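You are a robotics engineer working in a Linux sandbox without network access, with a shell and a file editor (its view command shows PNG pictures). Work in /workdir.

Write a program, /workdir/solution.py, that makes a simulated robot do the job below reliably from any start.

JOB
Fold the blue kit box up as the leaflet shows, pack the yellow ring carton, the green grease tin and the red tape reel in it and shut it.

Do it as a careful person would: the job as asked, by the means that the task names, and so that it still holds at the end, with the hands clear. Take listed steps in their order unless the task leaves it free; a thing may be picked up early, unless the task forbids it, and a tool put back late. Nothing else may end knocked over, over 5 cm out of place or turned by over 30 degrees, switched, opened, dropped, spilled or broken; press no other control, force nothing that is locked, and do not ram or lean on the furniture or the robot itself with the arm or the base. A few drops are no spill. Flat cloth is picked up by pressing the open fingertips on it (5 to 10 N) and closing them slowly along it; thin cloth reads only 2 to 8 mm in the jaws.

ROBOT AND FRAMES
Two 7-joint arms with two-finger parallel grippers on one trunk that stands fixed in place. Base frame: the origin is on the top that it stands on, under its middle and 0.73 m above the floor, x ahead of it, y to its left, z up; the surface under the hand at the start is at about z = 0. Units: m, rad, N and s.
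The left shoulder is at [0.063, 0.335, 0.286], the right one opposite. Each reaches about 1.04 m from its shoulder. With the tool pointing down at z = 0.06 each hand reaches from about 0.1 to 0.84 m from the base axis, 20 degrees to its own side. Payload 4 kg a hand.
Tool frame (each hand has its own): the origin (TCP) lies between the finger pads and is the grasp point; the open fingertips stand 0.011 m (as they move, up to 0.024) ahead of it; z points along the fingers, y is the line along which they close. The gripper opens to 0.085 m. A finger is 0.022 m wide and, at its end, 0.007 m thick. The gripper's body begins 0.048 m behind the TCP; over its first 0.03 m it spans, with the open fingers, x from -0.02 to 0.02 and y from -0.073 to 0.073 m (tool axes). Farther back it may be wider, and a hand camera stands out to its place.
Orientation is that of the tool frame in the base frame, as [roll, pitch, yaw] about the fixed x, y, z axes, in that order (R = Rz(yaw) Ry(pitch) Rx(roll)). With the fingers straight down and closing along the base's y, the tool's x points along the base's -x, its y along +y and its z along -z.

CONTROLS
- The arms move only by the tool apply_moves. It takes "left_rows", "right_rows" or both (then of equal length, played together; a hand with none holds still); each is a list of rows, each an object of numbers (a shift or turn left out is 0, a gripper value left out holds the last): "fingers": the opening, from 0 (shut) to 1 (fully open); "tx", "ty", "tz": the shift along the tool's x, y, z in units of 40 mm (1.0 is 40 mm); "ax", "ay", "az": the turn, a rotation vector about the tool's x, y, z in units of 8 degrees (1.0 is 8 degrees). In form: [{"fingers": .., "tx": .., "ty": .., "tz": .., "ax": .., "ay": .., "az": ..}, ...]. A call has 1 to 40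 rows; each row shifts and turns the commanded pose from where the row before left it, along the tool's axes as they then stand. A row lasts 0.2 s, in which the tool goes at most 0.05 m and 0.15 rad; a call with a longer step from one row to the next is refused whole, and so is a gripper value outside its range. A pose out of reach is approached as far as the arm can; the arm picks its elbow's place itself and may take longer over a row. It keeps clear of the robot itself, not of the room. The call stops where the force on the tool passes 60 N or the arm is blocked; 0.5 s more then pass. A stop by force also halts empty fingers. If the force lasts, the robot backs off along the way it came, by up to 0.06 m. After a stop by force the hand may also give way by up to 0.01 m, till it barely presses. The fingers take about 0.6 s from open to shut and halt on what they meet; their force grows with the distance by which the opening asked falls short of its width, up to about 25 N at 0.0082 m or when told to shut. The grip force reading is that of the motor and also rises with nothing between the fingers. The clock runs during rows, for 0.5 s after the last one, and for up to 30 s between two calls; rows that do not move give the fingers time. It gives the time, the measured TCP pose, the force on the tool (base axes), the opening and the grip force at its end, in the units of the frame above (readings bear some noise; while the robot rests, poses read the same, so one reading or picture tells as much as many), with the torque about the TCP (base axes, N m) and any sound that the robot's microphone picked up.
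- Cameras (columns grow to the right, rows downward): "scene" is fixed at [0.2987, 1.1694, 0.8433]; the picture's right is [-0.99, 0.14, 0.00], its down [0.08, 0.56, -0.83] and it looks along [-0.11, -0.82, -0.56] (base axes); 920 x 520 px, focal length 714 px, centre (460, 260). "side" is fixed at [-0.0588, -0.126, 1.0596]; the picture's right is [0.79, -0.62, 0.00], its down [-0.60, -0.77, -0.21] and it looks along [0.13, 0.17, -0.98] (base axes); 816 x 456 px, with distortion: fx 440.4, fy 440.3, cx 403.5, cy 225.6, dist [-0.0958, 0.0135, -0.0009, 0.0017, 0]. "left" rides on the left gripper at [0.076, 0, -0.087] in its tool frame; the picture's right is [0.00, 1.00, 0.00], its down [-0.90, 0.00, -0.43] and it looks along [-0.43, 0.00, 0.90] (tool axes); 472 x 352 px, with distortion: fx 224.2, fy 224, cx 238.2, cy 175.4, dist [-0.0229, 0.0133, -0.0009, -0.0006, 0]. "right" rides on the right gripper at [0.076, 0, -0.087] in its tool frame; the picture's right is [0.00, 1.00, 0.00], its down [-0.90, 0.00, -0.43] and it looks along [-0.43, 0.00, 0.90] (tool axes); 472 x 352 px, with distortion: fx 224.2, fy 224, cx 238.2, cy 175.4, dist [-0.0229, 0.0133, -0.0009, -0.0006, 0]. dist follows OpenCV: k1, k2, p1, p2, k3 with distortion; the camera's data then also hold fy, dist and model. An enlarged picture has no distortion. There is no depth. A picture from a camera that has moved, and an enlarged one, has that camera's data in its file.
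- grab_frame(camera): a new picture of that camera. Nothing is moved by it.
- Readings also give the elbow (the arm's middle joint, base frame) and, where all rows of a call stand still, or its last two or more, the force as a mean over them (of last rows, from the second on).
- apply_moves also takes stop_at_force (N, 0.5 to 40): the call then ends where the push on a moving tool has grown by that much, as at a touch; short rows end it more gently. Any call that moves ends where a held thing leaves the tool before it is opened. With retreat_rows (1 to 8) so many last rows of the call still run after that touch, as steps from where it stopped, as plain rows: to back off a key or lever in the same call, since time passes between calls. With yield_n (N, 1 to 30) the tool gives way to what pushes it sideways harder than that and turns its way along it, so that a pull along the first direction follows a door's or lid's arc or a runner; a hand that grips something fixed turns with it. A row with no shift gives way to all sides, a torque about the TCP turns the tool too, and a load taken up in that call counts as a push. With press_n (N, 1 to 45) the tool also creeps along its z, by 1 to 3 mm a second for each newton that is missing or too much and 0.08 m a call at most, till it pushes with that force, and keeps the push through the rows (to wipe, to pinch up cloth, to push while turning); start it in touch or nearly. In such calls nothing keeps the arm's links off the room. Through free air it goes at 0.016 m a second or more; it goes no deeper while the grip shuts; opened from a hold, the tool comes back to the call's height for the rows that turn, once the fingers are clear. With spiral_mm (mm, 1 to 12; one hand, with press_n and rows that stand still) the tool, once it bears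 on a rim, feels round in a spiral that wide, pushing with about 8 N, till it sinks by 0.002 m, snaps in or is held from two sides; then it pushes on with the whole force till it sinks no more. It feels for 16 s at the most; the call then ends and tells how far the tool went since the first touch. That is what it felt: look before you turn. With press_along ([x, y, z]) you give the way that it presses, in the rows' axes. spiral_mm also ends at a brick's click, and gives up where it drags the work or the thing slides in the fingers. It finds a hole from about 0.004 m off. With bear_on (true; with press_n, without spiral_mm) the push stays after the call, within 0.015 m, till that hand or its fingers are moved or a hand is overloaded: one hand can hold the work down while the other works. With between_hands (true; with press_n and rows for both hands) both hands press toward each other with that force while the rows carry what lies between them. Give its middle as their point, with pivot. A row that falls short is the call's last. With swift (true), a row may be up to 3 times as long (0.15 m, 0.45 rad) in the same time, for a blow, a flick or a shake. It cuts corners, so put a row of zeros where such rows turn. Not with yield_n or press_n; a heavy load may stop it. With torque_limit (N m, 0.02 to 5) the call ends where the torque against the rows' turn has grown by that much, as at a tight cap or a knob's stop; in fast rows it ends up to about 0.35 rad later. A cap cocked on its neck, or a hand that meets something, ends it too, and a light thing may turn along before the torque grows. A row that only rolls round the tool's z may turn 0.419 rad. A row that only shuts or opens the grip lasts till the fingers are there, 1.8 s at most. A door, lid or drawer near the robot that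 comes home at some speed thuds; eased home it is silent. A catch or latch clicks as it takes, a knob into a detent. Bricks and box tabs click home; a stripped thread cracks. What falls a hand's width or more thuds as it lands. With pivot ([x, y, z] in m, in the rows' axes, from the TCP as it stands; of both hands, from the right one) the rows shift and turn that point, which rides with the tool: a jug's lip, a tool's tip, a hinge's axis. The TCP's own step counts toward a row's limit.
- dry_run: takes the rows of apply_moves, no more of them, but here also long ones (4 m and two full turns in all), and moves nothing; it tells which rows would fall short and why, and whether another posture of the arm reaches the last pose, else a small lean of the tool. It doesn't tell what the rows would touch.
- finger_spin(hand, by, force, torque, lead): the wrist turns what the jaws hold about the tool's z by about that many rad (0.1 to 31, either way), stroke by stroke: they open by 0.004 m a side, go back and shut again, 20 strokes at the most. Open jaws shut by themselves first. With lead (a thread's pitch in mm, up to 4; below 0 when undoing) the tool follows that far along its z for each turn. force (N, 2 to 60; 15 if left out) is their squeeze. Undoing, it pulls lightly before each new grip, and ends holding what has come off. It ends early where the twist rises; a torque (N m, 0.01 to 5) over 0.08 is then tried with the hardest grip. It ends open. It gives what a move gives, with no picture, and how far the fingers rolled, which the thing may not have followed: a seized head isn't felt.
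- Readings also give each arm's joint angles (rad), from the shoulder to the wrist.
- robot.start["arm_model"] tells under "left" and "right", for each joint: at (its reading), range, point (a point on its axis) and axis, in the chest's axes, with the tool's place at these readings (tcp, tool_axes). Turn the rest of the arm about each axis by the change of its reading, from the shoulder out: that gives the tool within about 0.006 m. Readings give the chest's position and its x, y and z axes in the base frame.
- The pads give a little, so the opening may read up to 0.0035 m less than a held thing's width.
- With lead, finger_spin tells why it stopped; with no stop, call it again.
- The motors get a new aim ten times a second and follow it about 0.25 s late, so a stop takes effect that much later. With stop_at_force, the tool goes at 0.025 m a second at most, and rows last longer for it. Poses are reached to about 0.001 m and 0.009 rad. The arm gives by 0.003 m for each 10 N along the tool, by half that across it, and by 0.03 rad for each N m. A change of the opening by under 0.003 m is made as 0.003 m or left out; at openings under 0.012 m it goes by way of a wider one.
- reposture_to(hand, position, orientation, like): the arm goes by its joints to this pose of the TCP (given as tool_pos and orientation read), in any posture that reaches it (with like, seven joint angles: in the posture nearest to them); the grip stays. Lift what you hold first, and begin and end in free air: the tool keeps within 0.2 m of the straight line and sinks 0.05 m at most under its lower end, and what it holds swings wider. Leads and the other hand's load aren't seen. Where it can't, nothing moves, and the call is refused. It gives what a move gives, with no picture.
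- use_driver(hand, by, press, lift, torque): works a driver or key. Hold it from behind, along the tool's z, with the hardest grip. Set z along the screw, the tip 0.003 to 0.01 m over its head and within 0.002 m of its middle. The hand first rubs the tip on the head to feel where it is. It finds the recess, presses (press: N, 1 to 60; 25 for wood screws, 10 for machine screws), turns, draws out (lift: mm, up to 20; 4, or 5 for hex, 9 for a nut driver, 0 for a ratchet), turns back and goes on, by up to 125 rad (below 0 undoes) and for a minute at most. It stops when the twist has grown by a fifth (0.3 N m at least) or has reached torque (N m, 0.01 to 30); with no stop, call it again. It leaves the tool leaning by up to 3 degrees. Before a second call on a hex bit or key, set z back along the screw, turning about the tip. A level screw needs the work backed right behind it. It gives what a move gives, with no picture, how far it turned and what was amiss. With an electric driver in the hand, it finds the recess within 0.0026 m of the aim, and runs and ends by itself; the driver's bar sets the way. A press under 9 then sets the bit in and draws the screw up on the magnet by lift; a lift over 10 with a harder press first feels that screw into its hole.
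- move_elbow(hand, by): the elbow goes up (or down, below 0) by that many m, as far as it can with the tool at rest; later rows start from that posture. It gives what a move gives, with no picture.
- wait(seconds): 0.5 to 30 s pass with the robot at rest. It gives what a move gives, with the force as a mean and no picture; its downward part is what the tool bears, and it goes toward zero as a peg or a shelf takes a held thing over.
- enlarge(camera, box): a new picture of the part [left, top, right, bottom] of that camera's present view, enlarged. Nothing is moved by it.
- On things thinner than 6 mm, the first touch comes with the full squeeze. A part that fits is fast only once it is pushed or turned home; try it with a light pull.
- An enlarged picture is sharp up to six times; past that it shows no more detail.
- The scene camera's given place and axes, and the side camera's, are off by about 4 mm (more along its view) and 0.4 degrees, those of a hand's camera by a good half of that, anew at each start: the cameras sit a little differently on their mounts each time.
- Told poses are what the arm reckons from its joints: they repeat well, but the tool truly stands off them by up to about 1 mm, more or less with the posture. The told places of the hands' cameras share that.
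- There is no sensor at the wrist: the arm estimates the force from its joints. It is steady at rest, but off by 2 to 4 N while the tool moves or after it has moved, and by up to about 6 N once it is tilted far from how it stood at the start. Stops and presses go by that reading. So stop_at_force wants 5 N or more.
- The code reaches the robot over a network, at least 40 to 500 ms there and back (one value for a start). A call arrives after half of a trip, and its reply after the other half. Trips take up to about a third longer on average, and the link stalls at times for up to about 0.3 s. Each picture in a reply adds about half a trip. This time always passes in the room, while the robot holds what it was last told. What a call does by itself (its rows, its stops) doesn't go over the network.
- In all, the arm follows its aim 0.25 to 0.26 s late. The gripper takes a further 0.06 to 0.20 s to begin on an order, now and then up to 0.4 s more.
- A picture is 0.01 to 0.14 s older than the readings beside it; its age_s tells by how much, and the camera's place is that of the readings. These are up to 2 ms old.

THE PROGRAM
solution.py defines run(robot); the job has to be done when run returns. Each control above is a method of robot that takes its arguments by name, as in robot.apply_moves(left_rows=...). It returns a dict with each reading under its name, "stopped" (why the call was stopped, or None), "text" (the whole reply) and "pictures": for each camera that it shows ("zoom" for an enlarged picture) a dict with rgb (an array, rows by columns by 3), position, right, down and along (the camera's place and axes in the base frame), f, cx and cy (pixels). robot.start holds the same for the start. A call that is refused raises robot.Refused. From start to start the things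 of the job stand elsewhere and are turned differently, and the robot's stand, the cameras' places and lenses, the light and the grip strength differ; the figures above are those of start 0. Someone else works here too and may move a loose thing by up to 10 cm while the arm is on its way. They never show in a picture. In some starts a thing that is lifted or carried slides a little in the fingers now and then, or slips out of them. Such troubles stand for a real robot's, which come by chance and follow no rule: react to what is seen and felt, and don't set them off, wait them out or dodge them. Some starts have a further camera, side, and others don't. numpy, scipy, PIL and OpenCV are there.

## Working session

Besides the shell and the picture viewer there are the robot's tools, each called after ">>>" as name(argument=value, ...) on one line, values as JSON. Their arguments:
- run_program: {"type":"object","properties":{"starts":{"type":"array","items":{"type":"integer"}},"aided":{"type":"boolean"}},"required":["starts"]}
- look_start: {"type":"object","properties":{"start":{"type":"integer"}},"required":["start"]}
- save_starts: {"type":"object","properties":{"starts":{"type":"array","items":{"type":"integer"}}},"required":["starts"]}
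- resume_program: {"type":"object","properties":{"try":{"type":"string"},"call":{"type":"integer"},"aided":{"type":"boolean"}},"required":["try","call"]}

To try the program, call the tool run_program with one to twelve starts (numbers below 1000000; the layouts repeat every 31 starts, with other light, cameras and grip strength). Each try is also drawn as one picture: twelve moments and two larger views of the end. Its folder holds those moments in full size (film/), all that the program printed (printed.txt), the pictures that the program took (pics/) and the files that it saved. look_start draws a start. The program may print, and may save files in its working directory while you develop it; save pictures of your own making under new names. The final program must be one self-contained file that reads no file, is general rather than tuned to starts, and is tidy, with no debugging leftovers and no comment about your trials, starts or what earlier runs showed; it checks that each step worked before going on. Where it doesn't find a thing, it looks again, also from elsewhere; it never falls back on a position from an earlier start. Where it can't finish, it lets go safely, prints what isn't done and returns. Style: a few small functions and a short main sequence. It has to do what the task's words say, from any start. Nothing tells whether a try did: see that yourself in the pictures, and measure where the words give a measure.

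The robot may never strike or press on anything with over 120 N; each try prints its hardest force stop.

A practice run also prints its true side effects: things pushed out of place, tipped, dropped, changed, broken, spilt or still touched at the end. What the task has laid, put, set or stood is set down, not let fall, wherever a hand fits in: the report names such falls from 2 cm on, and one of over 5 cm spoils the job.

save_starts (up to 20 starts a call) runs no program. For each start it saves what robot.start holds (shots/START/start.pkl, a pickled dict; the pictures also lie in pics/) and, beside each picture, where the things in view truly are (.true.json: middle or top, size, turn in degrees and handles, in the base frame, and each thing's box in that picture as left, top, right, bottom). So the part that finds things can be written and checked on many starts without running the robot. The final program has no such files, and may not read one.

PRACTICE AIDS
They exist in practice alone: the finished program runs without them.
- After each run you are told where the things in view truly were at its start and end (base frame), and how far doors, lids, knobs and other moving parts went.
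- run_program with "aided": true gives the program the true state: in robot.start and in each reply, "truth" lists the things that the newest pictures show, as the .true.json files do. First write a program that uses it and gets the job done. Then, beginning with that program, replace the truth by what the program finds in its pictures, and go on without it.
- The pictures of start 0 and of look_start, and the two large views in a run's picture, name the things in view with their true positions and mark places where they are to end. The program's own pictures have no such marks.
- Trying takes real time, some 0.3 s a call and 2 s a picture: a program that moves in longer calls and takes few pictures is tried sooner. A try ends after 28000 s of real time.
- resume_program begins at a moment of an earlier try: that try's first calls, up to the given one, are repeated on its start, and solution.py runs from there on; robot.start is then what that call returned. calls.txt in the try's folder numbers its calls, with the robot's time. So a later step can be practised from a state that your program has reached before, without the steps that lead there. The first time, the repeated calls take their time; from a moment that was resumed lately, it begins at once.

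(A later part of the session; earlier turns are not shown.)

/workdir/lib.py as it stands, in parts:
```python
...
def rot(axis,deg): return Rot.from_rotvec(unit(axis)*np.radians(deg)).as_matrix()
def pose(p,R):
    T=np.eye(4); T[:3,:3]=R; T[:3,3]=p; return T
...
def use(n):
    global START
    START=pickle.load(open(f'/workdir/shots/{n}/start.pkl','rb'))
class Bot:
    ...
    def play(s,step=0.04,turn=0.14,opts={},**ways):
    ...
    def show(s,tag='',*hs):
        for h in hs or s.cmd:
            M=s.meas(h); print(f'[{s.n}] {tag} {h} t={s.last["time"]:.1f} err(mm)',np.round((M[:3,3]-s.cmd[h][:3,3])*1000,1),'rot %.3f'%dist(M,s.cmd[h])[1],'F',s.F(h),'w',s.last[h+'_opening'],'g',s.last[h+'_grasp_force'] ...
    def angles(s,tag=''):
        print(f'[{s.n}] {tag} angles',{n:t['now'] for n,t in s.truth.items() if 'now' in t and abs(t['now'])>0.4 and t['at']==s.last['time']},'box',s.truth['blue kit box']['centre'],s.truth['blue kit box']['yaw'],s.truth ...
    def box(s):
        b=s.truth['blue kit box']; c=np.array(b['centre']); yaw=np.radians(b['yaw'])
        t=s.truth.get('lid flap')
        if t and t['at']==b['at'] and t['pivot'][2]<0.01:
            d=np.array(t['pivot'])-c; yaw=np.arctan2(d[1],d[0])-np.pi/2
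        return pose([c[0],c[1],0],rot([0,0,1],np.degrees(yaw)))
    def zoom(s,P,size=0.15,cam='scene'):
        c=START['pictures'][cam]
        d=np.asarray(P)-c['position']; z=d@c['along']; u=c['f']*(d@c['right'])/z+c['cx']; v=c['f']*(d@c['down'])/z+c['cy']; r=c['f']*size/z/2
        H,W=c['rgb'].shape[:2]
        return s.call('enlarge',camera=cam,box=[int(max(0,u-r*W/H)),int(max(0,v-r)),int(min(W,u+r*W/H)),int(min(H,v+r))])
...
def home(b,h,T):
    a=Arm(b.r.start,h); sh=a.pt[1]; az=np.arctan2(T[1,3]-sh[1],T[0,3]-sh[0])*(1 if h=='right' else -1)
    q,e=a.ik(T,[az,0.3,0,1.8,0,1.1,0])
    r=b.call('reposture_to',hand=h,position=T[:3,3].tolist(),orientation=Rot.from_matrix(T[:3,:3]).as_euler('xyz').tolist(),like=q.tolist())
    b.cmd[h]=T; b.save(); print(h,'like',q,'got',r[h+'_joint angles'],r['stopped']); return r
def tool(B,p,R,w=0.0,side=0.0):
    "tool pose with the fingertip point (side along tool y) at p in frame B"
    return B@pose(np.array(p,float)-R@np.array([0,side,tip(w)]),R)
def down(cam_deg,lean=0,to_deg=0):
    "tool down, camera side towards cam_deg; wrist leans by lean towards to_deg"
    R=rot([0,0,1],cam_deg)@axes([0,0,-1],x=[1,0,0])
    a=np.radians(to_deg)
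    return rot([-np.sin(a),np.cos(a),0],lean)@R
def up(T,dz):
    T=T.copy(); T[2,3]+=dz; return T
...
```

View /workdir/v/rect.png

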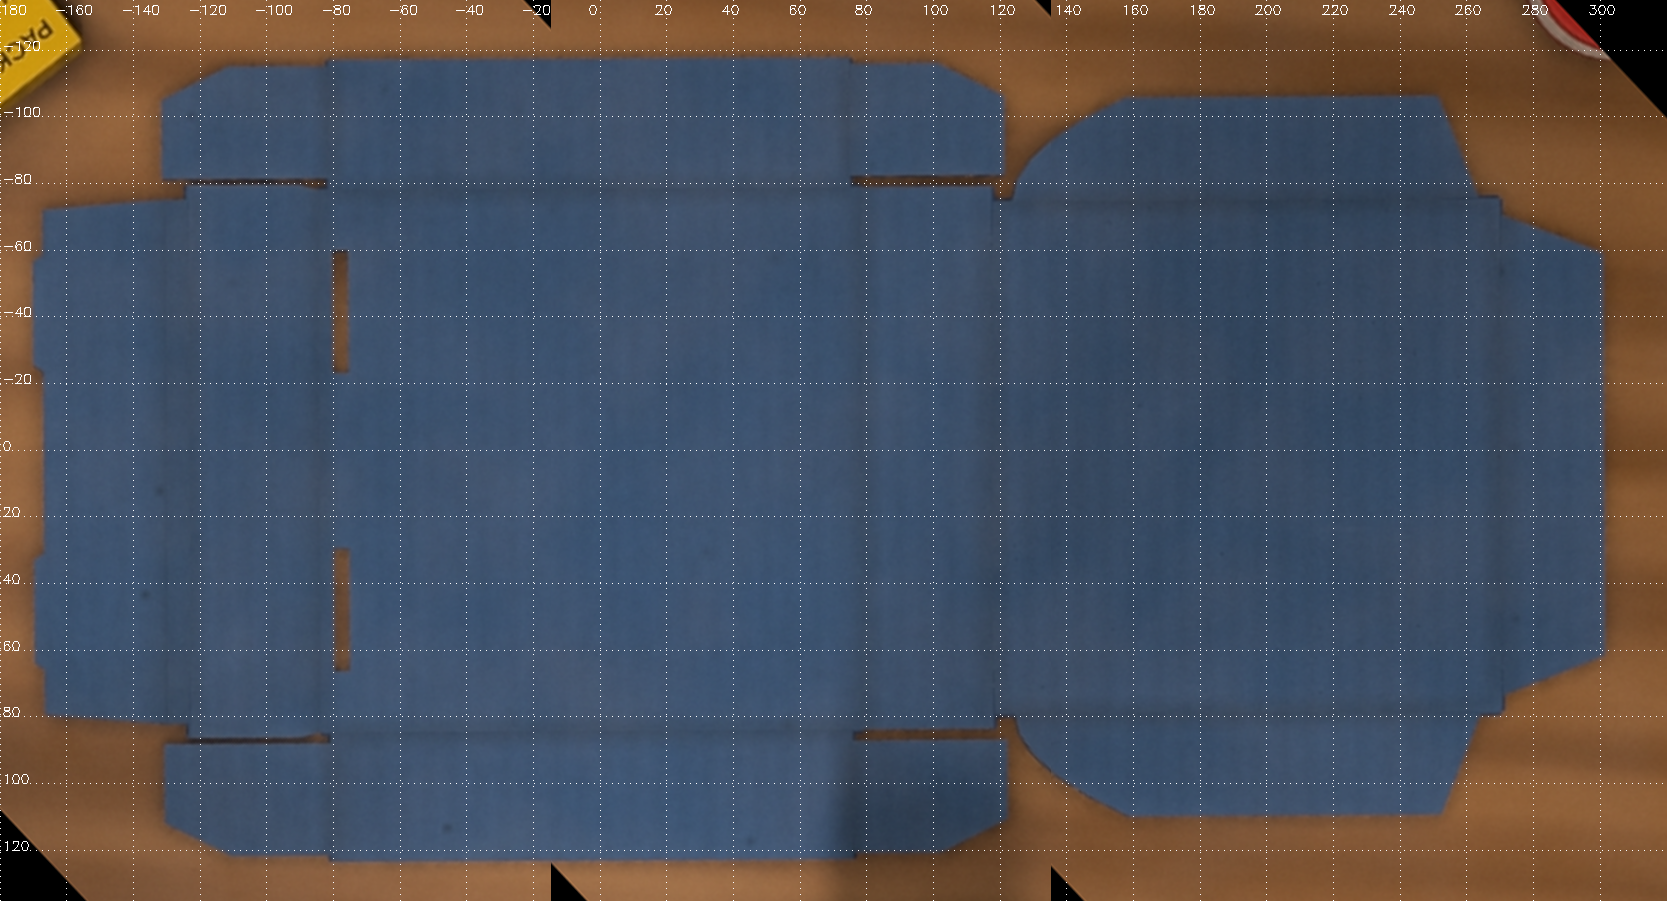

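```bash
cd /workdir; cat >> lib.py <<'EOF'
def look(b,tag,B,p=(0,0,0.02),size=0.25,*hs):
    b.zoom((B@[*p,1])[:3],size); b.angles(tag)
    if hs: b.show(tag,*hs)
def hold(b,h,B,p,R,depth=0.008,high=0.09):
    b.play(**{h:[(tool(B,[p[0],p[1],high],R),0.0),tool(B,[p[0],p[1],0.014],R)]})
    lift=0.011*abs(R[2,0])+0.007*abs(R[2,1])
    b.play(**{h:[tool(B,[p[0],p[1],lift-depth],R)]},step=0.005); b.show('hold',h)
def release(b,h,dz=0.1):
    b.play(**{h:[up(b.cmd[h],0.015)]},step=0.008); b.play(**{h:[up(b.cmd[h],dz)]})
def fold(b,h,B,hinge,out_deg,L,cam_out,top,dbg=False,pre=0.007,r=None):
    Hf=B@pose([hinge[0],hinge[1],0],rot([0,0,1],out_deg))
    R=down(0 if cam_out else 180)
    C=lambda e,z:tool(Hf,[e+0.011,0,z],R)
    r=r or L-0.010
    b.play(**{h:[(C(L+0.005,0.08),0.0),C(L+0.005,0.01)]})
    b.play(**{h:[C(L+0.005,0.0),C(L-pre,0.0)]},step=0.005)
    if dbg: look(b,'in',Hf,(0,0,0.02),0.14,h)
    way=[C(L*np.cos(t)-pre,L*np.sin(t)*0.8) for t in np.radians(np.arange(5,61,5))]
    b.play(**{h:way},step=0.005)
    if dbg: look(b,'arc',Hf,(0,0,0.02),0.14,h)
    def at(th):
        t=np.radians(th); n=0.0015-0.003
        return C(r*np.cos(t)+n*np.sin(t),0.0015+r*np.sin(t)-n*np.cos(t))
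    b.play(**{h:[at(a) for a in np.linspace(90,top,9)]},step=0.005)
    look(b,'top',Hf,(0,0,0.02),0.14,h)
    b.play(**{h:[at(a) for a in np.linspace(top,90,5)]+[C(0.015,r),C(0.015,0.08)]},step=0.012)
    look(b,'free',Hf,(0,0,0.02),0.14)
EOF
cat > exp/e10.py <<'EOF'
def run(robot):
    use(8)
    b=Bot(robot); B=b.box()
    b.play(left=[up(b.cmd['left'],0.05)],right=[(up(b.cmd['right'],0.14),0.0)])
    home(b,'left',pose([0.33,0.30,0.30],down(-30)))
    home(b,'right',tool(B,[0,0.04,0.3],down(90)))
    G=pose([0.262,0.015,0],rot([0,0,1],180))
    for i in range(2):
        hold(b,'right',B,(0,0.04),down(90),0.002)
        b.play(right=[G@np.linalg.inv(B)@b.cmd['right']],step=0.01); b.show('dragged','right')
        release(b,'right',0.03)
        look(b,'drag',B); B=b.box()
    hold(b,'right',B,(0,0.06),down(90,15,90))
    fold(b,'left',B,(-0.0815,-0.04),180,0.039,False,160,True)
    B=b.box()
    b.play(left=[tool(B,[-0.08,-0.12,0.1],down(0)),tool(B,[0.1,-0.12,0.1],down(0))])
    fold(b,'left',B,(0.0815,-0.04),0,0.039,True,160,True)
EOF
./mk exp/e10.py
```

```text
(no output)
```

>>> run_program(starts=[8], aided=true)

```text
start 8: the program ran to its end; ended at 80 s after 36 calls; force stops 0; side effects: kit box is still touched; picture: runs/016_start8/film.png
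truly, at the start (base frame, m): blue kit box middle [0.214, 0.049, 0.002], turned -172.0 degrees; yellow ring carton middle [0.186, 0.325, 0.009], turned 36.0 degrees; blue kit box inside top [0.214, 0.047, 0.003], turned -172.0 degrees; green grease tin middle [0.176, -0.363, 0.009], turned 133.0 degrees; red tape reel middle [0.038, -0.222, 0.009], turned 64.0 degrees; leaflet middle [0.511, -0.101, 0.133], turned -90.0 degrees; blue kit box left lid wing middle [0.332, -0.137, 0.002], turned to 0.0 degrees (shut 90.0, open 0.0); blue kit box lid flap middle [0.253, -0.237, 0.002], turned to 0.0 degrees (shut 90.0, open 0.0); blue kit box lid middle [0.241, -0.147, 0.002], turned to 0.0 degrees (shut 90.0, open 0.0); blue kit box left front ear middle [0.3, 0.164, 0.002], turned to 0.0 degrees (shut 90.0, open 0.0); blue kit box left side middle [0.314, 0.063, 0.002], turned to 0.0 degrees (shut 90.0, open 0.0); blue kit box left back ear middle [0.327, -0.037, 0.002], turned to 0.0 degrees (shut 90.0, open 0.0); blue kit box front wall middle [0.2, 0.149, 0.002], turned to -0.0 degrees (shut 90.0, open 0.0); blue kit box wall top middle [0.197, 0.172, 0.002], turned to 0.0 degrees (shut 90.0, open 0.0); blue kit box inner wall middle [0.194, 0.194, 0.002], turned to 0.0 degrees (shut 90.0, open 0.0); blue kit box right lid wing middle [0.15, -0.162, 0.002], turned to 0.0 degrees (shut 90.0, open 0.0)
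truly, at the end (base frame, m): blue kit box middle [0.257, 0.018, 0.001], turned -174.0 degrees; yellow ring carton middle [0.186, 0.325, 0.009], turned 36.0 degrees; blue kit box inside top [0.257, 0.016, 0.003], turned -174.0 degrees; green grease tin middle [0.176, -0.363, 0.009], turned 133.0 degrees; red tape reel middle [0.038, -0.222, 0.009], turned 64.0 degrees; blue kit box back wall middle [0.267, -0.083, 0.002], turned to 0.4 degrees (shut 90.0, open 0.0); blue kit box left back ear middle [0.367, -0.071, 0.002], turned to 0.3 degrees (shut 90.0, open 0.0); blue kit box right side middle [0.156, 0.007, 0.002], turned to 0.4 degrees (shut 90.0, open 0.0); blue kit box right back ear middle [0.167, -0.093, 0.002], turned to 0.9 degrees (shut 90.0, open 0.0); blue kit box right front ear middle [0.145, 0.109, 0.002], turned to -0.0 degrees (shut 90.0, open 0.0); blue kit box left side middle [0.357, 0.029, 0.002], turned to 0.1 degrees (shut 90.0, open 0.0); blue kit box lid middle [0.277, -0.178, 0.002], turned to -0.4 degrees (shut 90.0, open 0.0); blue kit box left lid wing middle [0.369, -0.171, 0.002], turned to 0.0 degrees (shut 90.0, open 0.0); blue kit box right lid wing middle [0.186, -0.191, 0.002], turned to 0.0 degrees (shut 90.0, open 0.0); blue kit box front wall middle [0.246, 0.119, 0.002], turned to 0.0 degrees (shut 90.0, open 0.0); blue kit box wall top middle [0.243, 0.141, 0.002], turned to -0.0 degrees (shut 90.0, open 0.0)
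truly, parts that move: blue kit box left lid wing turns from 90 (shut) to 0 (open) degrees: 0 at the start, 0 to 0 on the way, 0 at the end; blue kit box lid flap turns from 90 (shut) to 0 (open) degrees: 0 at the start, 0 to 0 on the way, 0 at the end; blue kit box lid turns from 90 (shut) to 0 (open) degrees: 0 at the start, -0.4 to 0 on the way, -0.4 at the end; blue kit box left front ear turns from 90 (shut) to 0 (open) degrees: 0 at the start, 0 to 0 on the way, -0 at the end; blue kit box left side turns from 90 (shut) to 0 (open) degrees: 0 at the start, 0 to 1.4 on the way, 0.1 at the end; blue kit box left back ear turns from 90 (shut) to 0 (open) degrees: 0 at the start, 0 to 0.3 on the way, 0.3 at the end; blue kit box front wall turns from 90 (shut) to 0 (open) degrees: -0 at the start, -0 to 0.3 on the way, 0 at the end; blue kit box wall top turns from 90 (shut) to 0 (open) degrees: 0 at the start, 0 to 0 on the way, -0 at the end
left like [ 0.106  -0.0654  0.      1.9472  0.0003  1.2603  0.4171] got [0.056, -0.065, -0.049, 1.946, 0.002, 1.258, 0.415] None
right like [ 1.1285  0.1621  0.0001  1.6248 -0.0001  1.3546 -2.5631] got [1.114, 0.162, -0.016, 1.625, 0.0, 1.354, -2.566] None
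[5] hold right t=27.7 err(mm) [0.3 0.1 4.2] rot 0.003 F [-1.  -2.4 11. ] w 0.0 g 14.7
[6] dragged right t=29.8 err(mm) [-0.6  3.   4.2] rot 0.008 F [-3.   3.6  8.2] w 0.0 g 15.2
[9] drag angles {} box [0.248, 0.024, 0.002] -174.0 0
[11] hold right t=35.5 err(mm) [0.5 0.5 4.3] rot 0.003 F [0.3 1.2 9.4] w 0.0 g 14.9
[12] dragged right t=36.9 err(mm) [-0.6  2.4  4.4] rot 0.004 F [-3.6  3.3  8.9] w 0.0 g 15.2
[15] drag angles {} box [0.255, 0.017, 0.002] -174.0 0
[17] hold right t=42.9 err(mm) [-0.   0.5  9.6] rot 0.005 F [-4.3 -2.7 28.2] w 0.0 g 14.9
[20] in angles {'left side': 1.4} box [0.254, 0.017, 0.001] -174.0 0
[20] in left t=49.8 err(mm) [5.6 1.6 0.9] rot 0.015 F [ 9.6  2.1 -1.4] w 0.0 g 14.9
[22] arc angles {'right back ear': 0.9} box [0.252, 0.017, 0.001] -173.0 0
[22] arc left t=53.4 err(mm) [-0.  -0.1 -0.1] rot 0.003 F [ 0.1 -1.6  0.3] w 0.0 g 20.1
[24] top angles {'right back ear': 0.9} box [0.252, 0.017, 0.001] -173.0 0
[24] top left t=56.8 err(mm) [-0.2  0.2 -0.2] rot 0.000 F [-1.  -0.2  0.3] w 0.0 g 20.6
[26] free angles {'right back ear': 0.9} box [0.252, 0.017, 0.001] -173.0 0
[30] in angles {'right back ear': 0.9} box [0.255, 0.018, 0.001] -173.0 0
[30] in left t=67.7 err(mm) [-4.   0.4 -0.2] rot 0.006 F [-8.8 -1.   1.6] w 0.0 g 14.7
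[32] arc angles {'right back ear': 0.9} box [0.256, 0.018, 0.001] -174.0 0
[32] arc left t=72.1 err(mm) [-0.5 -0.3 -0.5] rot 0.003 F [-2.1 -1.9  0.4] w 0.0 g 20.5
[34] top angles {'right back ear': 0.9} box [0.256, 0.018, 0.001] -174.0 0
[34] top left t=75.6 err(mm) [-0.9 -0.1 -0.7] rot 0.002 F [-0.5 -0.8  0. ] w 0.0 g 20.8
[36] free angles {'right back ear': 0.9} box [0.257, 0.018, 0.001] -174.0 0
```

```bash
cd /workdir; ls; cat lib.py; cat mk; ls exp runs
```

```text
exp
geo.py
lib.py
mk
mont.py
pics
rect.py
runs
shots
solution.py
start0
topview.py
v
import numpy as np, time
from scipy.spatial.transform import Rotation as Rot, Slerp
np.set_printoptions(precision=4,suppress=True,linewidth=200)
def unit(v):
    v=np.asarray(v,float); return v/np.linalg.norm(v)
def rot(axis,deg): return Rot.from_rotvec(unit(axis)*np.radians(deg)).as_matrix()
def pose(p,R):
    T=np.eye(4); T[:3,:3]=R; T[:3,3]=p; return T
def axes(z,y=None,x=None):
    z=unit(z)
    if y is not None:
        x=unit(np.cross(y,z)); y=np.cross(z,x)
    else:
        y=unit(np.cross(z,x)); x=np.cross(y,z)
    return np.column_stack([x,y,z])
def tip(w): return 0.011+np.sqrt(0.0575**2-(0.037-(0.085-w)/2)**2)-0.044
def interp(A,B,s):
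    rv=Rot.from_matrix(A[:3,:3].T@B[:3,:3]).as_rotvec()
    return pose(A[:3,3]+s*(B[:3,3]-A[:3,3]),A[:3,:3]@Rot.from_rotvec(rv*s).as_matrix())
def dist(A,B):
    return np.linalg.norm(A[:3,3]-B[:3,3]),Rot.from_matrix(A[:3,:3].T@B[:3,:3]).magnitude()
import pickle
START=None
def use(n):
    global START
    START=pickle.load(open(f'/workdir/shots/{n}/start.pkl','rb'))
class Bot:
    def __init__(s,robot):
        s.r=robot; s.last=robot.start if 'left_tool_pos' in robot.start else robot.wait(seconds=0.5); s.cmd={h:s.meas(h) for h in ('left','right')}; s.truth={}; s.note(robot.start); s.n=0
        s.w={h:s.last[h+'_opening'] for h in s.cmd}
        import glob
        if robot.start.get('time',1)>0:
            for f in sorted(glob.glob('/workdir/runs/*/cmd.pkl'))[::-1][:60]:
                d=pickle.load(open(f,'rb'))
                t,l,r=s.key()
                hit=[k for k in d if -1.2<k[0]-t<0.25 and np.abs(np.r_[k[1],k[2]]-np.r_[l,r]).max()<0.0007]
                if hit: s.cmd,s.w=map(dict,d[hit[-1]]); print('cmd restored',hit[-1],s.key()); break
            else: raise Exception(f'cmd NOT restored {s.key()}')
    log={}
    def key(s): return (s.last['time'],tuple(s.last['left_tool_pos']),tuple(s.last['right_tool_pos']))
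    def save(s):
        s.log[s.key()]=(dict(s.cmd),dict(s.w)); pickle.dump(s.log,open('cmd.pkl','wb'))
    def meas(s,h): return pose(s.last[h+'_tool_pos'],Rot.from_euler('xyz',s.last[h+'_orientation']).as_matrix())
    def F(s,h): return np.array(s.last[h+'_ft_force'])
    def note(s,r):
        if 'time' in r and 'left_tool_pos' in r: s.last=r
        if r.get('truth'): s.tn=getattr(s,'n',0)
        for t in r.get('truth') or []: s.truth[t['name'].replace('blue kit box ','')]=dict(t,at=s.last['time'])
        return r
    def call(s,name,**k):
        s.n+=1
        return s.note(getattr(s.r,name)(**k))
    def rows(s,h,way,step,turn):
        "way: list of (T,w or None)"
        out=[]; A=s.cmd[h]; w0=s.w[h]
        for B,w in way:
            d,a=dist(A,B); n=max(1,int(np.ceil(max(d/step,a/turn)-1e-9)))
            for i in range(1,n+1): out.append((interp(A,B,i/n),None if w is None else w0+(w-w0)*i/n))
            A=B; w0=w0 if w is None else w
        return out
    def play(s,step=0.04,turn=0.14,opts={},**ways):
        ways={h:[x if isinstance(x,tuple) else (x,None) for x in (w if isinstance(w,list) else [w])] for h,w in ways.items()}
        P={h:s.rows(h,w,step,turn) for h,w in ways.items()}
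        n=max(map(len,P.values()))
        for h in P: P[h]+= [(P[h][-1][0],None)]*(n-len(P[h]))
        for i in range(0,n,40):
            k=dict(opts)
            for h in P:
                rows=[]
                for B,w in P[h][i:i+40]:
                    D=np.linalg.inv(s.cmd[h])@B; rv=Rot.from_matrix(D[:3,:3]).as_rotvec()/np.radians(8); t=D[:3,3]/0.04
                    row=dict(tx=t[0],ty=t[1],tz=t[2],ax=rv[0],ay=rv[1],az=rv[2])
                    if w is not None: row['fingers']=float(np.clip(w/0.085,0,1)); s.w[h]=w
                    rows.append({a:float(b) for a,b in row.items()}); s.cmd[h]=B
                k[h+'_rows']=rows
            r=s.call('apply_moves',**k)
            if r['stopped']: s.sync()
            elif opts:
                for h in P: s.cmd[h]=s.meas(h)
            if r['stopped']:
                print('  stopped:',r['stopped']); break
        s.save()
        return r
    def sync(s,*hs):
        for h in hs or s.cmd: s.cmd[h]=s.meas(h)
    def show(s,tag='',*hs):
        for h in hs or s.cmd:
            M=s.meas(h); print(f'[{s.n}] {tag} {h} t={s.last["time"]:.1f} err(mm)',np.round((M[:3,3]-s.cmd[h][:3,3])*1000,1),'rot %.3f'%dist(M,s.cmd[h])[1],'F',s.F(h),'w',s.last[h+'_opening'],'g',s.last[h+'_grasp_force'])
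    def angles(s,tag=''):
        print(f'[{s.n}] {tag} angles',{n:t['now'] for n,t in s.truth.items() if 'now' in t and abs(t['now'])>0.4 and t['at']==s.last['time']},'box',s.truth['blue kit box']['centre'],s.truth['blue kit box']['yaw'],s.truth['blue kit box']['tilt'])
    def box(s):
        b=s.truth['blue kit box']; c=np.array(b['centre']); yaw=np.radians(b['yaw'])
        t=s.truth.get('lid flap')
        if t and t['at']==b['at'] and t['pivot'][2]<0.01:
            d=np.array(t['pivot'])-c; yaw=np.arctan2(d[1],d[0])-np.pi/2
        return pose([c[0],c[1],0],rot([0,0,1],np.degrees(yaw)))
    def zoom(s,P,size=0.15,cam='scene'):
        c=START['pictures'][cam]
        d=np.asarray(P)-c['position']; z=d@c['along']; u=c['f']*(d@c['right'])/z+c['cx']; v=c['f']*(d@c['down'])/z+c['cy']; r=c['f']*size/z/2
        H,W=c['rgb'].shape[:2]
        return s.call('enlarge',camera=cam,box=[int(max(0,u-r*W/H)),int(max(0,v-r)),int(min(W,u+r*W/H)),int(min(H,v+r))])
def skew(a): return np.array([[0,-a[2],a[1]],[a[2],0,-a[0]],[-a[1],a[0],0]])
class Arm:
    def __init__(s,start,h):
        start=START
        m=start['arm_model'][h]; s.at=np.array(m['at']); s.lo,s.hi=np.array(m['range']).T
        s.pt=np.array(m['point'])+start['chest position']; s.ax=np.array([unit(a) for a in m['axis']])
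        s.T0=pose(np.array(m['tcp'])+start['chest position'],Rot.from_euler('xyz',start[h+'_orientation']).as_matrix())
        s.K=[skew(a) for a in s.ax]; s.K2=[k@k for k in s.K]
    def fk(s,q):
        R=np.eye(3); t=np.zeros(3); P=[];A=[]
        for i in range(7):
            P.append(R@s.pt[i]+t); A.append(R@s.ax[i]); d=q[i]-s.at[i]
            Ri=np.eye(3)+np.sin(d)*s.K[i]+(1-np.cos(d))*s.K2[i]
            t=t+R@(s.pt[i]-Ri@s.pt[i]); R=R@Ri
        return pose(t,R)@s.T0,np.array(P),np.array(A)
    def ik(s,T,q,it=60,q3=0.0):
        q=np.array(q,float)
        for _ in range(it):
            M,P,A=s.fk(q); e=np.r_[T[:3,3]-M[:3,3],0.3*Rot.from_matrix(T[:3,:3]@M[:3,:3].T).as_rotvec(),0.05*(q3-q[2])]
            if np.abs(e).max()<1e-4: break
            J=np.vstack([np.cross(A,M[:3,3]-P).T,0.3*A.T,0.05*np.eye(7)[2]])
            dq=np.linalg.solve(J.T@J+1e-4*np.eye(7),J.T@e); q+=dq*min(1,0.4/np.abs(dq).max())
        q[6]=(q[6]+np.pi)%(2*np.pi)-np.pi
        return q,np.abs(e[:6]).max()
def home(b,h,T):
    a=Arm(b.r.start,h); sh=a.pt[1]; az=np.arctan2(T[1,3]-sh[1],T[0,3]-sh[0])*(1 if h=='right' else -1)
    q,e=a.ik(T,[az,0.3,0,1.8,0,1.1,0])
    r=b.call('reposture_to',hand=h,position=T[:3,3].tolist(),orientation=Rot.from_matrix(T[:3,:3]).as_euler('xyz').tolist(),like=q.tolist())
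    b.cmd[h]=T; b.save(); print(h,'like',q,'got',r[h+'_joint angles'],r['stopped']); return r
def tool(B,p,R,w=0.0,side=0.0):
    "tool pose with the fingertip point (side along tool y) at p in frame B"
    return B@pose(np.array(p,float)-R@np.array([0,side,tip(w)]),R)
def down(cam_deg,lean=0,to_deg=0):
    "tool down, camera side towards cam_deg; wrist leans by lean towards to_deg"
    R=rot([0,0,1],cam_deg)@axes([0,0,-1],x=[1,0,0])
    a=np.radians(to_deg)
    return rot([-np.sin(a),np.cos(a),0],lean)@R
def up(T,dz):
    T=T.copy(); T[2,3]+=dz; return T
I4=np.eye(4)
def corner(B,p,R,off,w=0.0):
    "tool pose so that the tool-frame point (off x, off y, tip) lies at p"
    return B@pose(np.array(p,float)-R@np.array([off[0],off[1],tip(w)]),R)
def look(b,tag,B,p=(0,0,0.02),size=0.25,*hs):
    b.zoom((B@[*p,1])[:3],size); b.angles(tag)
    if hs: b.show(tag,*hs)
def hold(b,h,B,p,R,depth=0.008,high=0.09):
    b.play(**{h:[(tool(B,[p[0],p[1],high],R),0.0),tool(B,[p[0],p[1],0.014],R)]})
    lift=0.011*abs(R[2,0])+0.007*abs(R[2,1])
    b.play(**{h:[tool(B,[p[0],p[1],lift-depth],R)]},step=0.005); b.show('hold',h)
def release(b,h,dz=0.1):
    b.play(**{h:[up(b.cmd[h],0.015)]},step=0.008); b.play(**{h:[up(b.cmd[h],dz)]})
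def fold(b,h,B,hinge,out_deg,L,cam_out,top,dbg=False,pre=0.007,r=None):
    Hf=B@pose([hinge[0],hinge[1],0],rot([0,0,1],out_deg))
    R=down(0 if cam_out else 180)
    C=lambda e,z:tool(Hf,[e+0.011,0,z],R)
    r=r or L-0.010
    b.play(**{h:[(C(L+0.005,0.08),0.0),C(L+0.005,0.01)]})
    b.play(**{h:[C(L+0.005,0.0),C(L-pre,0.0)]},step=0.005)
    if dbg: look(b,'in',Hf,(0,0,0.02),0.14,h)
    way=[C(L*np.cos(t)-pre,L*np.sin(t)*0.8) for t in np.radians(np.arange(5,61,5))]
    b.play(**{h:way},step=0.005)
    if dbg: look(b,'arc',Hf,(0,0,0.02),0.14,h)
    def at(th):
        t=np.radians(th); n=0.0015-0.003
        return C(r*np.cos(t)+n*np.sin(t),0.0015+r*np.sin(t)-n*np.cos(t))
    b.play(**{h:[at(a) for a in np.linspace(90,top,9)]},step=0.005)
    look(b,'top',Hf,(0,0,0.02),0.14,h)
    b.play(**{h:[at(a) for a in np.linspace(top,90,5)]+[C(0.015,r),C(0.015,0.08)]},step=0.012)
    look(b,'free',Hf,(0,0,0.02),0.14)
#!/bin/sh
cat lib.py "$@" > solution.py
exp:
e1.py
e10.py
e2.py
e3.py
e4.py
e5.py
e6.py
e7.py
e8.py
e9.py

runs:
003_start8
004_start25
005_start8
006_start8
007_start8
008_start8
009_start8
010_start8
011_start8
012_start8
013_start8
014_start8
015_start25
016_start8
```

```bash
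cd /workdir; for f in exp/e7.py exp/e8.py exp/e9.py exp/e10.py; do echo "=== $f"; cat $f; done; cat runs/016_start8/calls.txt; cat mont.py
```

```text
=== exp/e7.py
def run(robot):
    use(8)
    b=Bot(robot); B=b.box()
    b.play(left=[up(b.cmd['left'],0.05)],right=[up(b.cmd['right'],0.14)])
    home(b,'left',pose([0.33,0.30,0.30],down(-30)))
    w=0.085
    home(b,'right',tool(B,[0,0.04,0.3],down(180),w)); b.show()
    print(robot.dry_run(right_rows=[{'tz':1}]))
    b.play(right=[tool(B,[0,0.04,0.02],down(180),w)]); b.show()
    for i in range(6):
        b.play(right=[b.cmd['right']]); b.show('still','right')
    for i in range(6):
        b.play(right=[tool(B,[0.0123*(i%2),0.04,0.02+0.0077*(i%2)],down(180),w)],step=0.001); b.show('to and fro','right')
    for i in range(4):
        b.play(right=[tool(B,[0.1*(i%2),0.04,0.02+0.1*(i%2)],down(180+50*(i%2),20*(i%2),100),w)]); b.show('big','right')
    b.play(right=[tool(B,[0,0.04,0.02],down(180),w)]); b.show('','right')
    b.play(right=[tool(B,[0,0.04,-0.004],down(180),w)],step=0.01); b.show('press','right')
    for i in range(3):
        b.play(right=[b.cmd['right']]); b.show('still','right')
    G=pose([0.262,0.03,0],rot([0,0,1],180))
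    b.play(right=[tool(G,[0,0.04,-0.004],down(180),w)],step=0.004); b.show('dragged','right')
    b.play(right=[tool(G,[0,0.04,0.05],down(180),w)]); b.show('up','right')
    b.zoom([0.25,0.04,0],0.3); b.angles()
    B=b.box()
    Rh=down(180,20,80)
    b.play(right=[(tool(B,[0.01,0.0,0.03],Rh),0.0)])
    b.play(right=[tool(B,[0.01,0.0,-0.008],Rh)],step=0.01); b.show('hold','right')
    H=0.0815; L=0.039
    Rp=down(270,4,180)    # camera to the front; tool y along box x
    sg=np.sign((Rp@[0,1,0])[0]*-1)
    C=lambda x,z:corner(B,[-x,-0.04,z],Rp,(0,sg*w/2),w)
    see=lambda tag:(b.zoom((B@[-0.10,-0.04,0.02,1])[:3],0.14),b.angles(tag),b.show(tag,'left'))
    w=0.06
    b.play(left=[(C(0.15,0.2),w),C(H+L+0.005,0.02)]); b.show('air','left')
    b.play(left=[C(H+L+0.005,-0.0005)],step=0.01); b.show('down','left')
    b.play(left=[C(H+L-0.011,-0.0005)],step=0.004); see('in')
    for th in (5,10,15,20,25,30,40,50):
        t=np.radians(th)
        b.play(left=[C(H+L*np.cos(t)-0.011,L*np.sin(t)*0.7)],step=0.004); see(f'arc {th}')
=== exp/e8.py
def run(robot):
    use(8)
    b=Bot(robot); b.zoom([0.25,0.04,0],0.3); B=b.box()
    H=0.0815; L=0.039; w=0.06
    Rp=down(270,4,180)    # camera to the front; tool y along box x
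    sg=np.sign((Rp@[0,1,0])[0]*-1)
    C=lambda x,z:corner(B,[-x,-0.04,z],Rp,(0,sg*w/2),w)
    see=lambda tag:(b.zoom((B@[-0.10,-0.04,0.02,1])[:3],0.14),b.angles(tag),b.show(tag,'left'))
    b.play(left=[C(H+0.027,0.018)],step=0.005); see('eased')
    b.play(right=[tool(B,[0.01,0,0.02],down(180,20,80))],step=0.005); b.show()
    b.play(right=[tool(B,[0.03,0.03,0.02],down(180,20,60))]); b.show()
    b.play(right=[tool(B,[0.03,0.03,-0.008],down(180,20,60))],step=0.01)
    b.play(left=[C(H+L+0.005,0.008)],step=0.005); see('free'); B=b.box()
    def at(th,r=0.025):
        t=np.radians(th); return C(H+r*np.cos(t)+0.0015*np.sin(t),0.0015+r*np.sin(t)-0.0015*np.cos(t))
    b.play(left=[C(H+0.032,0.008),C(H+0.02,0.016)],step=0.005)
    for th in (70,90,110,125,140):
        b.play(left=[at(a) for a in range(70,th+1,5)],step=0.005); see(f'push {th}')
        b.play(left=[at(a) for a in range(th,69,-5)]+[C(H+L-0.005,0.012)],step=0.01); see(f'free {th}')
        b.play(left=[C(H+0.015,0.018)],step=0.005)
    b.play(left=[C(H+L+0.002,0.01)],step=0.01)
    for i in range(3):
        b.call('wait',seconds=10); see('waited')
=== exp/e9.py
def run(robot):
    use(25)
    b=Bot(robot); B=b.box()
    b.play(right=[up(b.cmd['right'],0.10)])
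    out=[]
    for y in (-0.09,0.06,0.21):
        p=(B@[0,y,0,1])[:3]
        r=b.zoom(p,0.28,'side'); out.append(r['pictures']['zoom'])
    pickle.dump((B,out),open('z.pkl','wb'))
=== exp/e10.py
def run(robot):
    use(8)
    b=Bot(robot); B=b.box()
    b.play(left=[up(b.cmd['left'],0.05)],right=[(up(b.cmd['right'],0.14),0.0)])
    home(b,'left',pose([0.33,0.30,0.30],down(-30)))
    home(b,'right',tool(B,[0,0.04,0.3],down(90)))
    G=pose([0.262,0.015,0],rot([0,0,1],180))
    for i in range(2):
        hold(b,'right',B,(0,0.04),down(90),0.002)
        b.play(right=[G@np.linalg.inv(B)@b.cmd['right']],step=0.01); b.show('dragged','right')
        release(b,'right',0.03)
        look(b,'drag',B); B=b.box()
    hold(b,'right',B,(0,0.06),down(90,15,90))
    fold(b,'left',B,(-0.0815,-0.04),180,0.039,False,160,True)
    B=b.box()
    b.play(left=[tool(B,[-0.08,-0.12,0.1],down(0)),tool(B,[0.1,-0.12,0.1],down(0))])
    fold(b,'left',B,(0.0815,-0.04),0,0.039,True,160,True)
1 1.6 s apply_moves
2 8.6 s reposture_to
3 23.8 s reposture_to
4 26.1 s apply_moves
5 27.7 s apply_moves
6 29.8 s apply_moves
7 30.9 s apply_moves
8 31.9 s apply_moves
9 32.2 s enlarge
10 33.9 s apply_moves
11 35.5 s apply_moves
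12 36.9 s apply_moves
13 38.0 s apply_moves
14 39.0 s apply_moves
15 39.3 s enlarge
16 41.3 s apply_moves
17 42.9 s apply_moves
18 47.9 s apply_moves
19 49.8 s apply_moves
20 50.1 s enlarge
21 53.4 s apply_moves
22 53.7 s enlarge
23 56.8 s apply_moves
24 57.1 s enlarge
25 60.4 s apply_moves
26 60.7 s enlarge
27 64.0 s apply_moves
28 65.9 s apply_moves
29 67.7 s apply_moves
30 68.0 s enlarge
31 72.1 s apply_moves
32 72.4 s enlarge
33 75.6 s apply_moves
34 76.0 s enlarge
35 79.3 s apply_moves
36 79.5 s enlarge
import sys,glob
from PIL import Image,ImageDraw
# usage: mont.py out cols width files...
out,cols,w=sys.argv[1],int(sys.argv[2]),int(sys.argv[3]); fs=sys.argv[4:]
ims=[Image.open(f).convert('RGB') for f in fs]
h=max(int(i.height*w/i.width) for i in ims)
W=Image.new('RGB',(cols*w,h*((len(ims)+cols-1)//cols)))
for k,(i,f) in enumerate(zip(ims,fs)):
    i=i.resize((w,int(i.height*w/i.width)),Image.LANCZOS); ImageDraw.Draw(i).text((3,3),f.split('/')[-1][:-4],fill=(255,255,0)); W.paste(i,((k%cols)*w,(k//cols)*h))
W.save(out)
```

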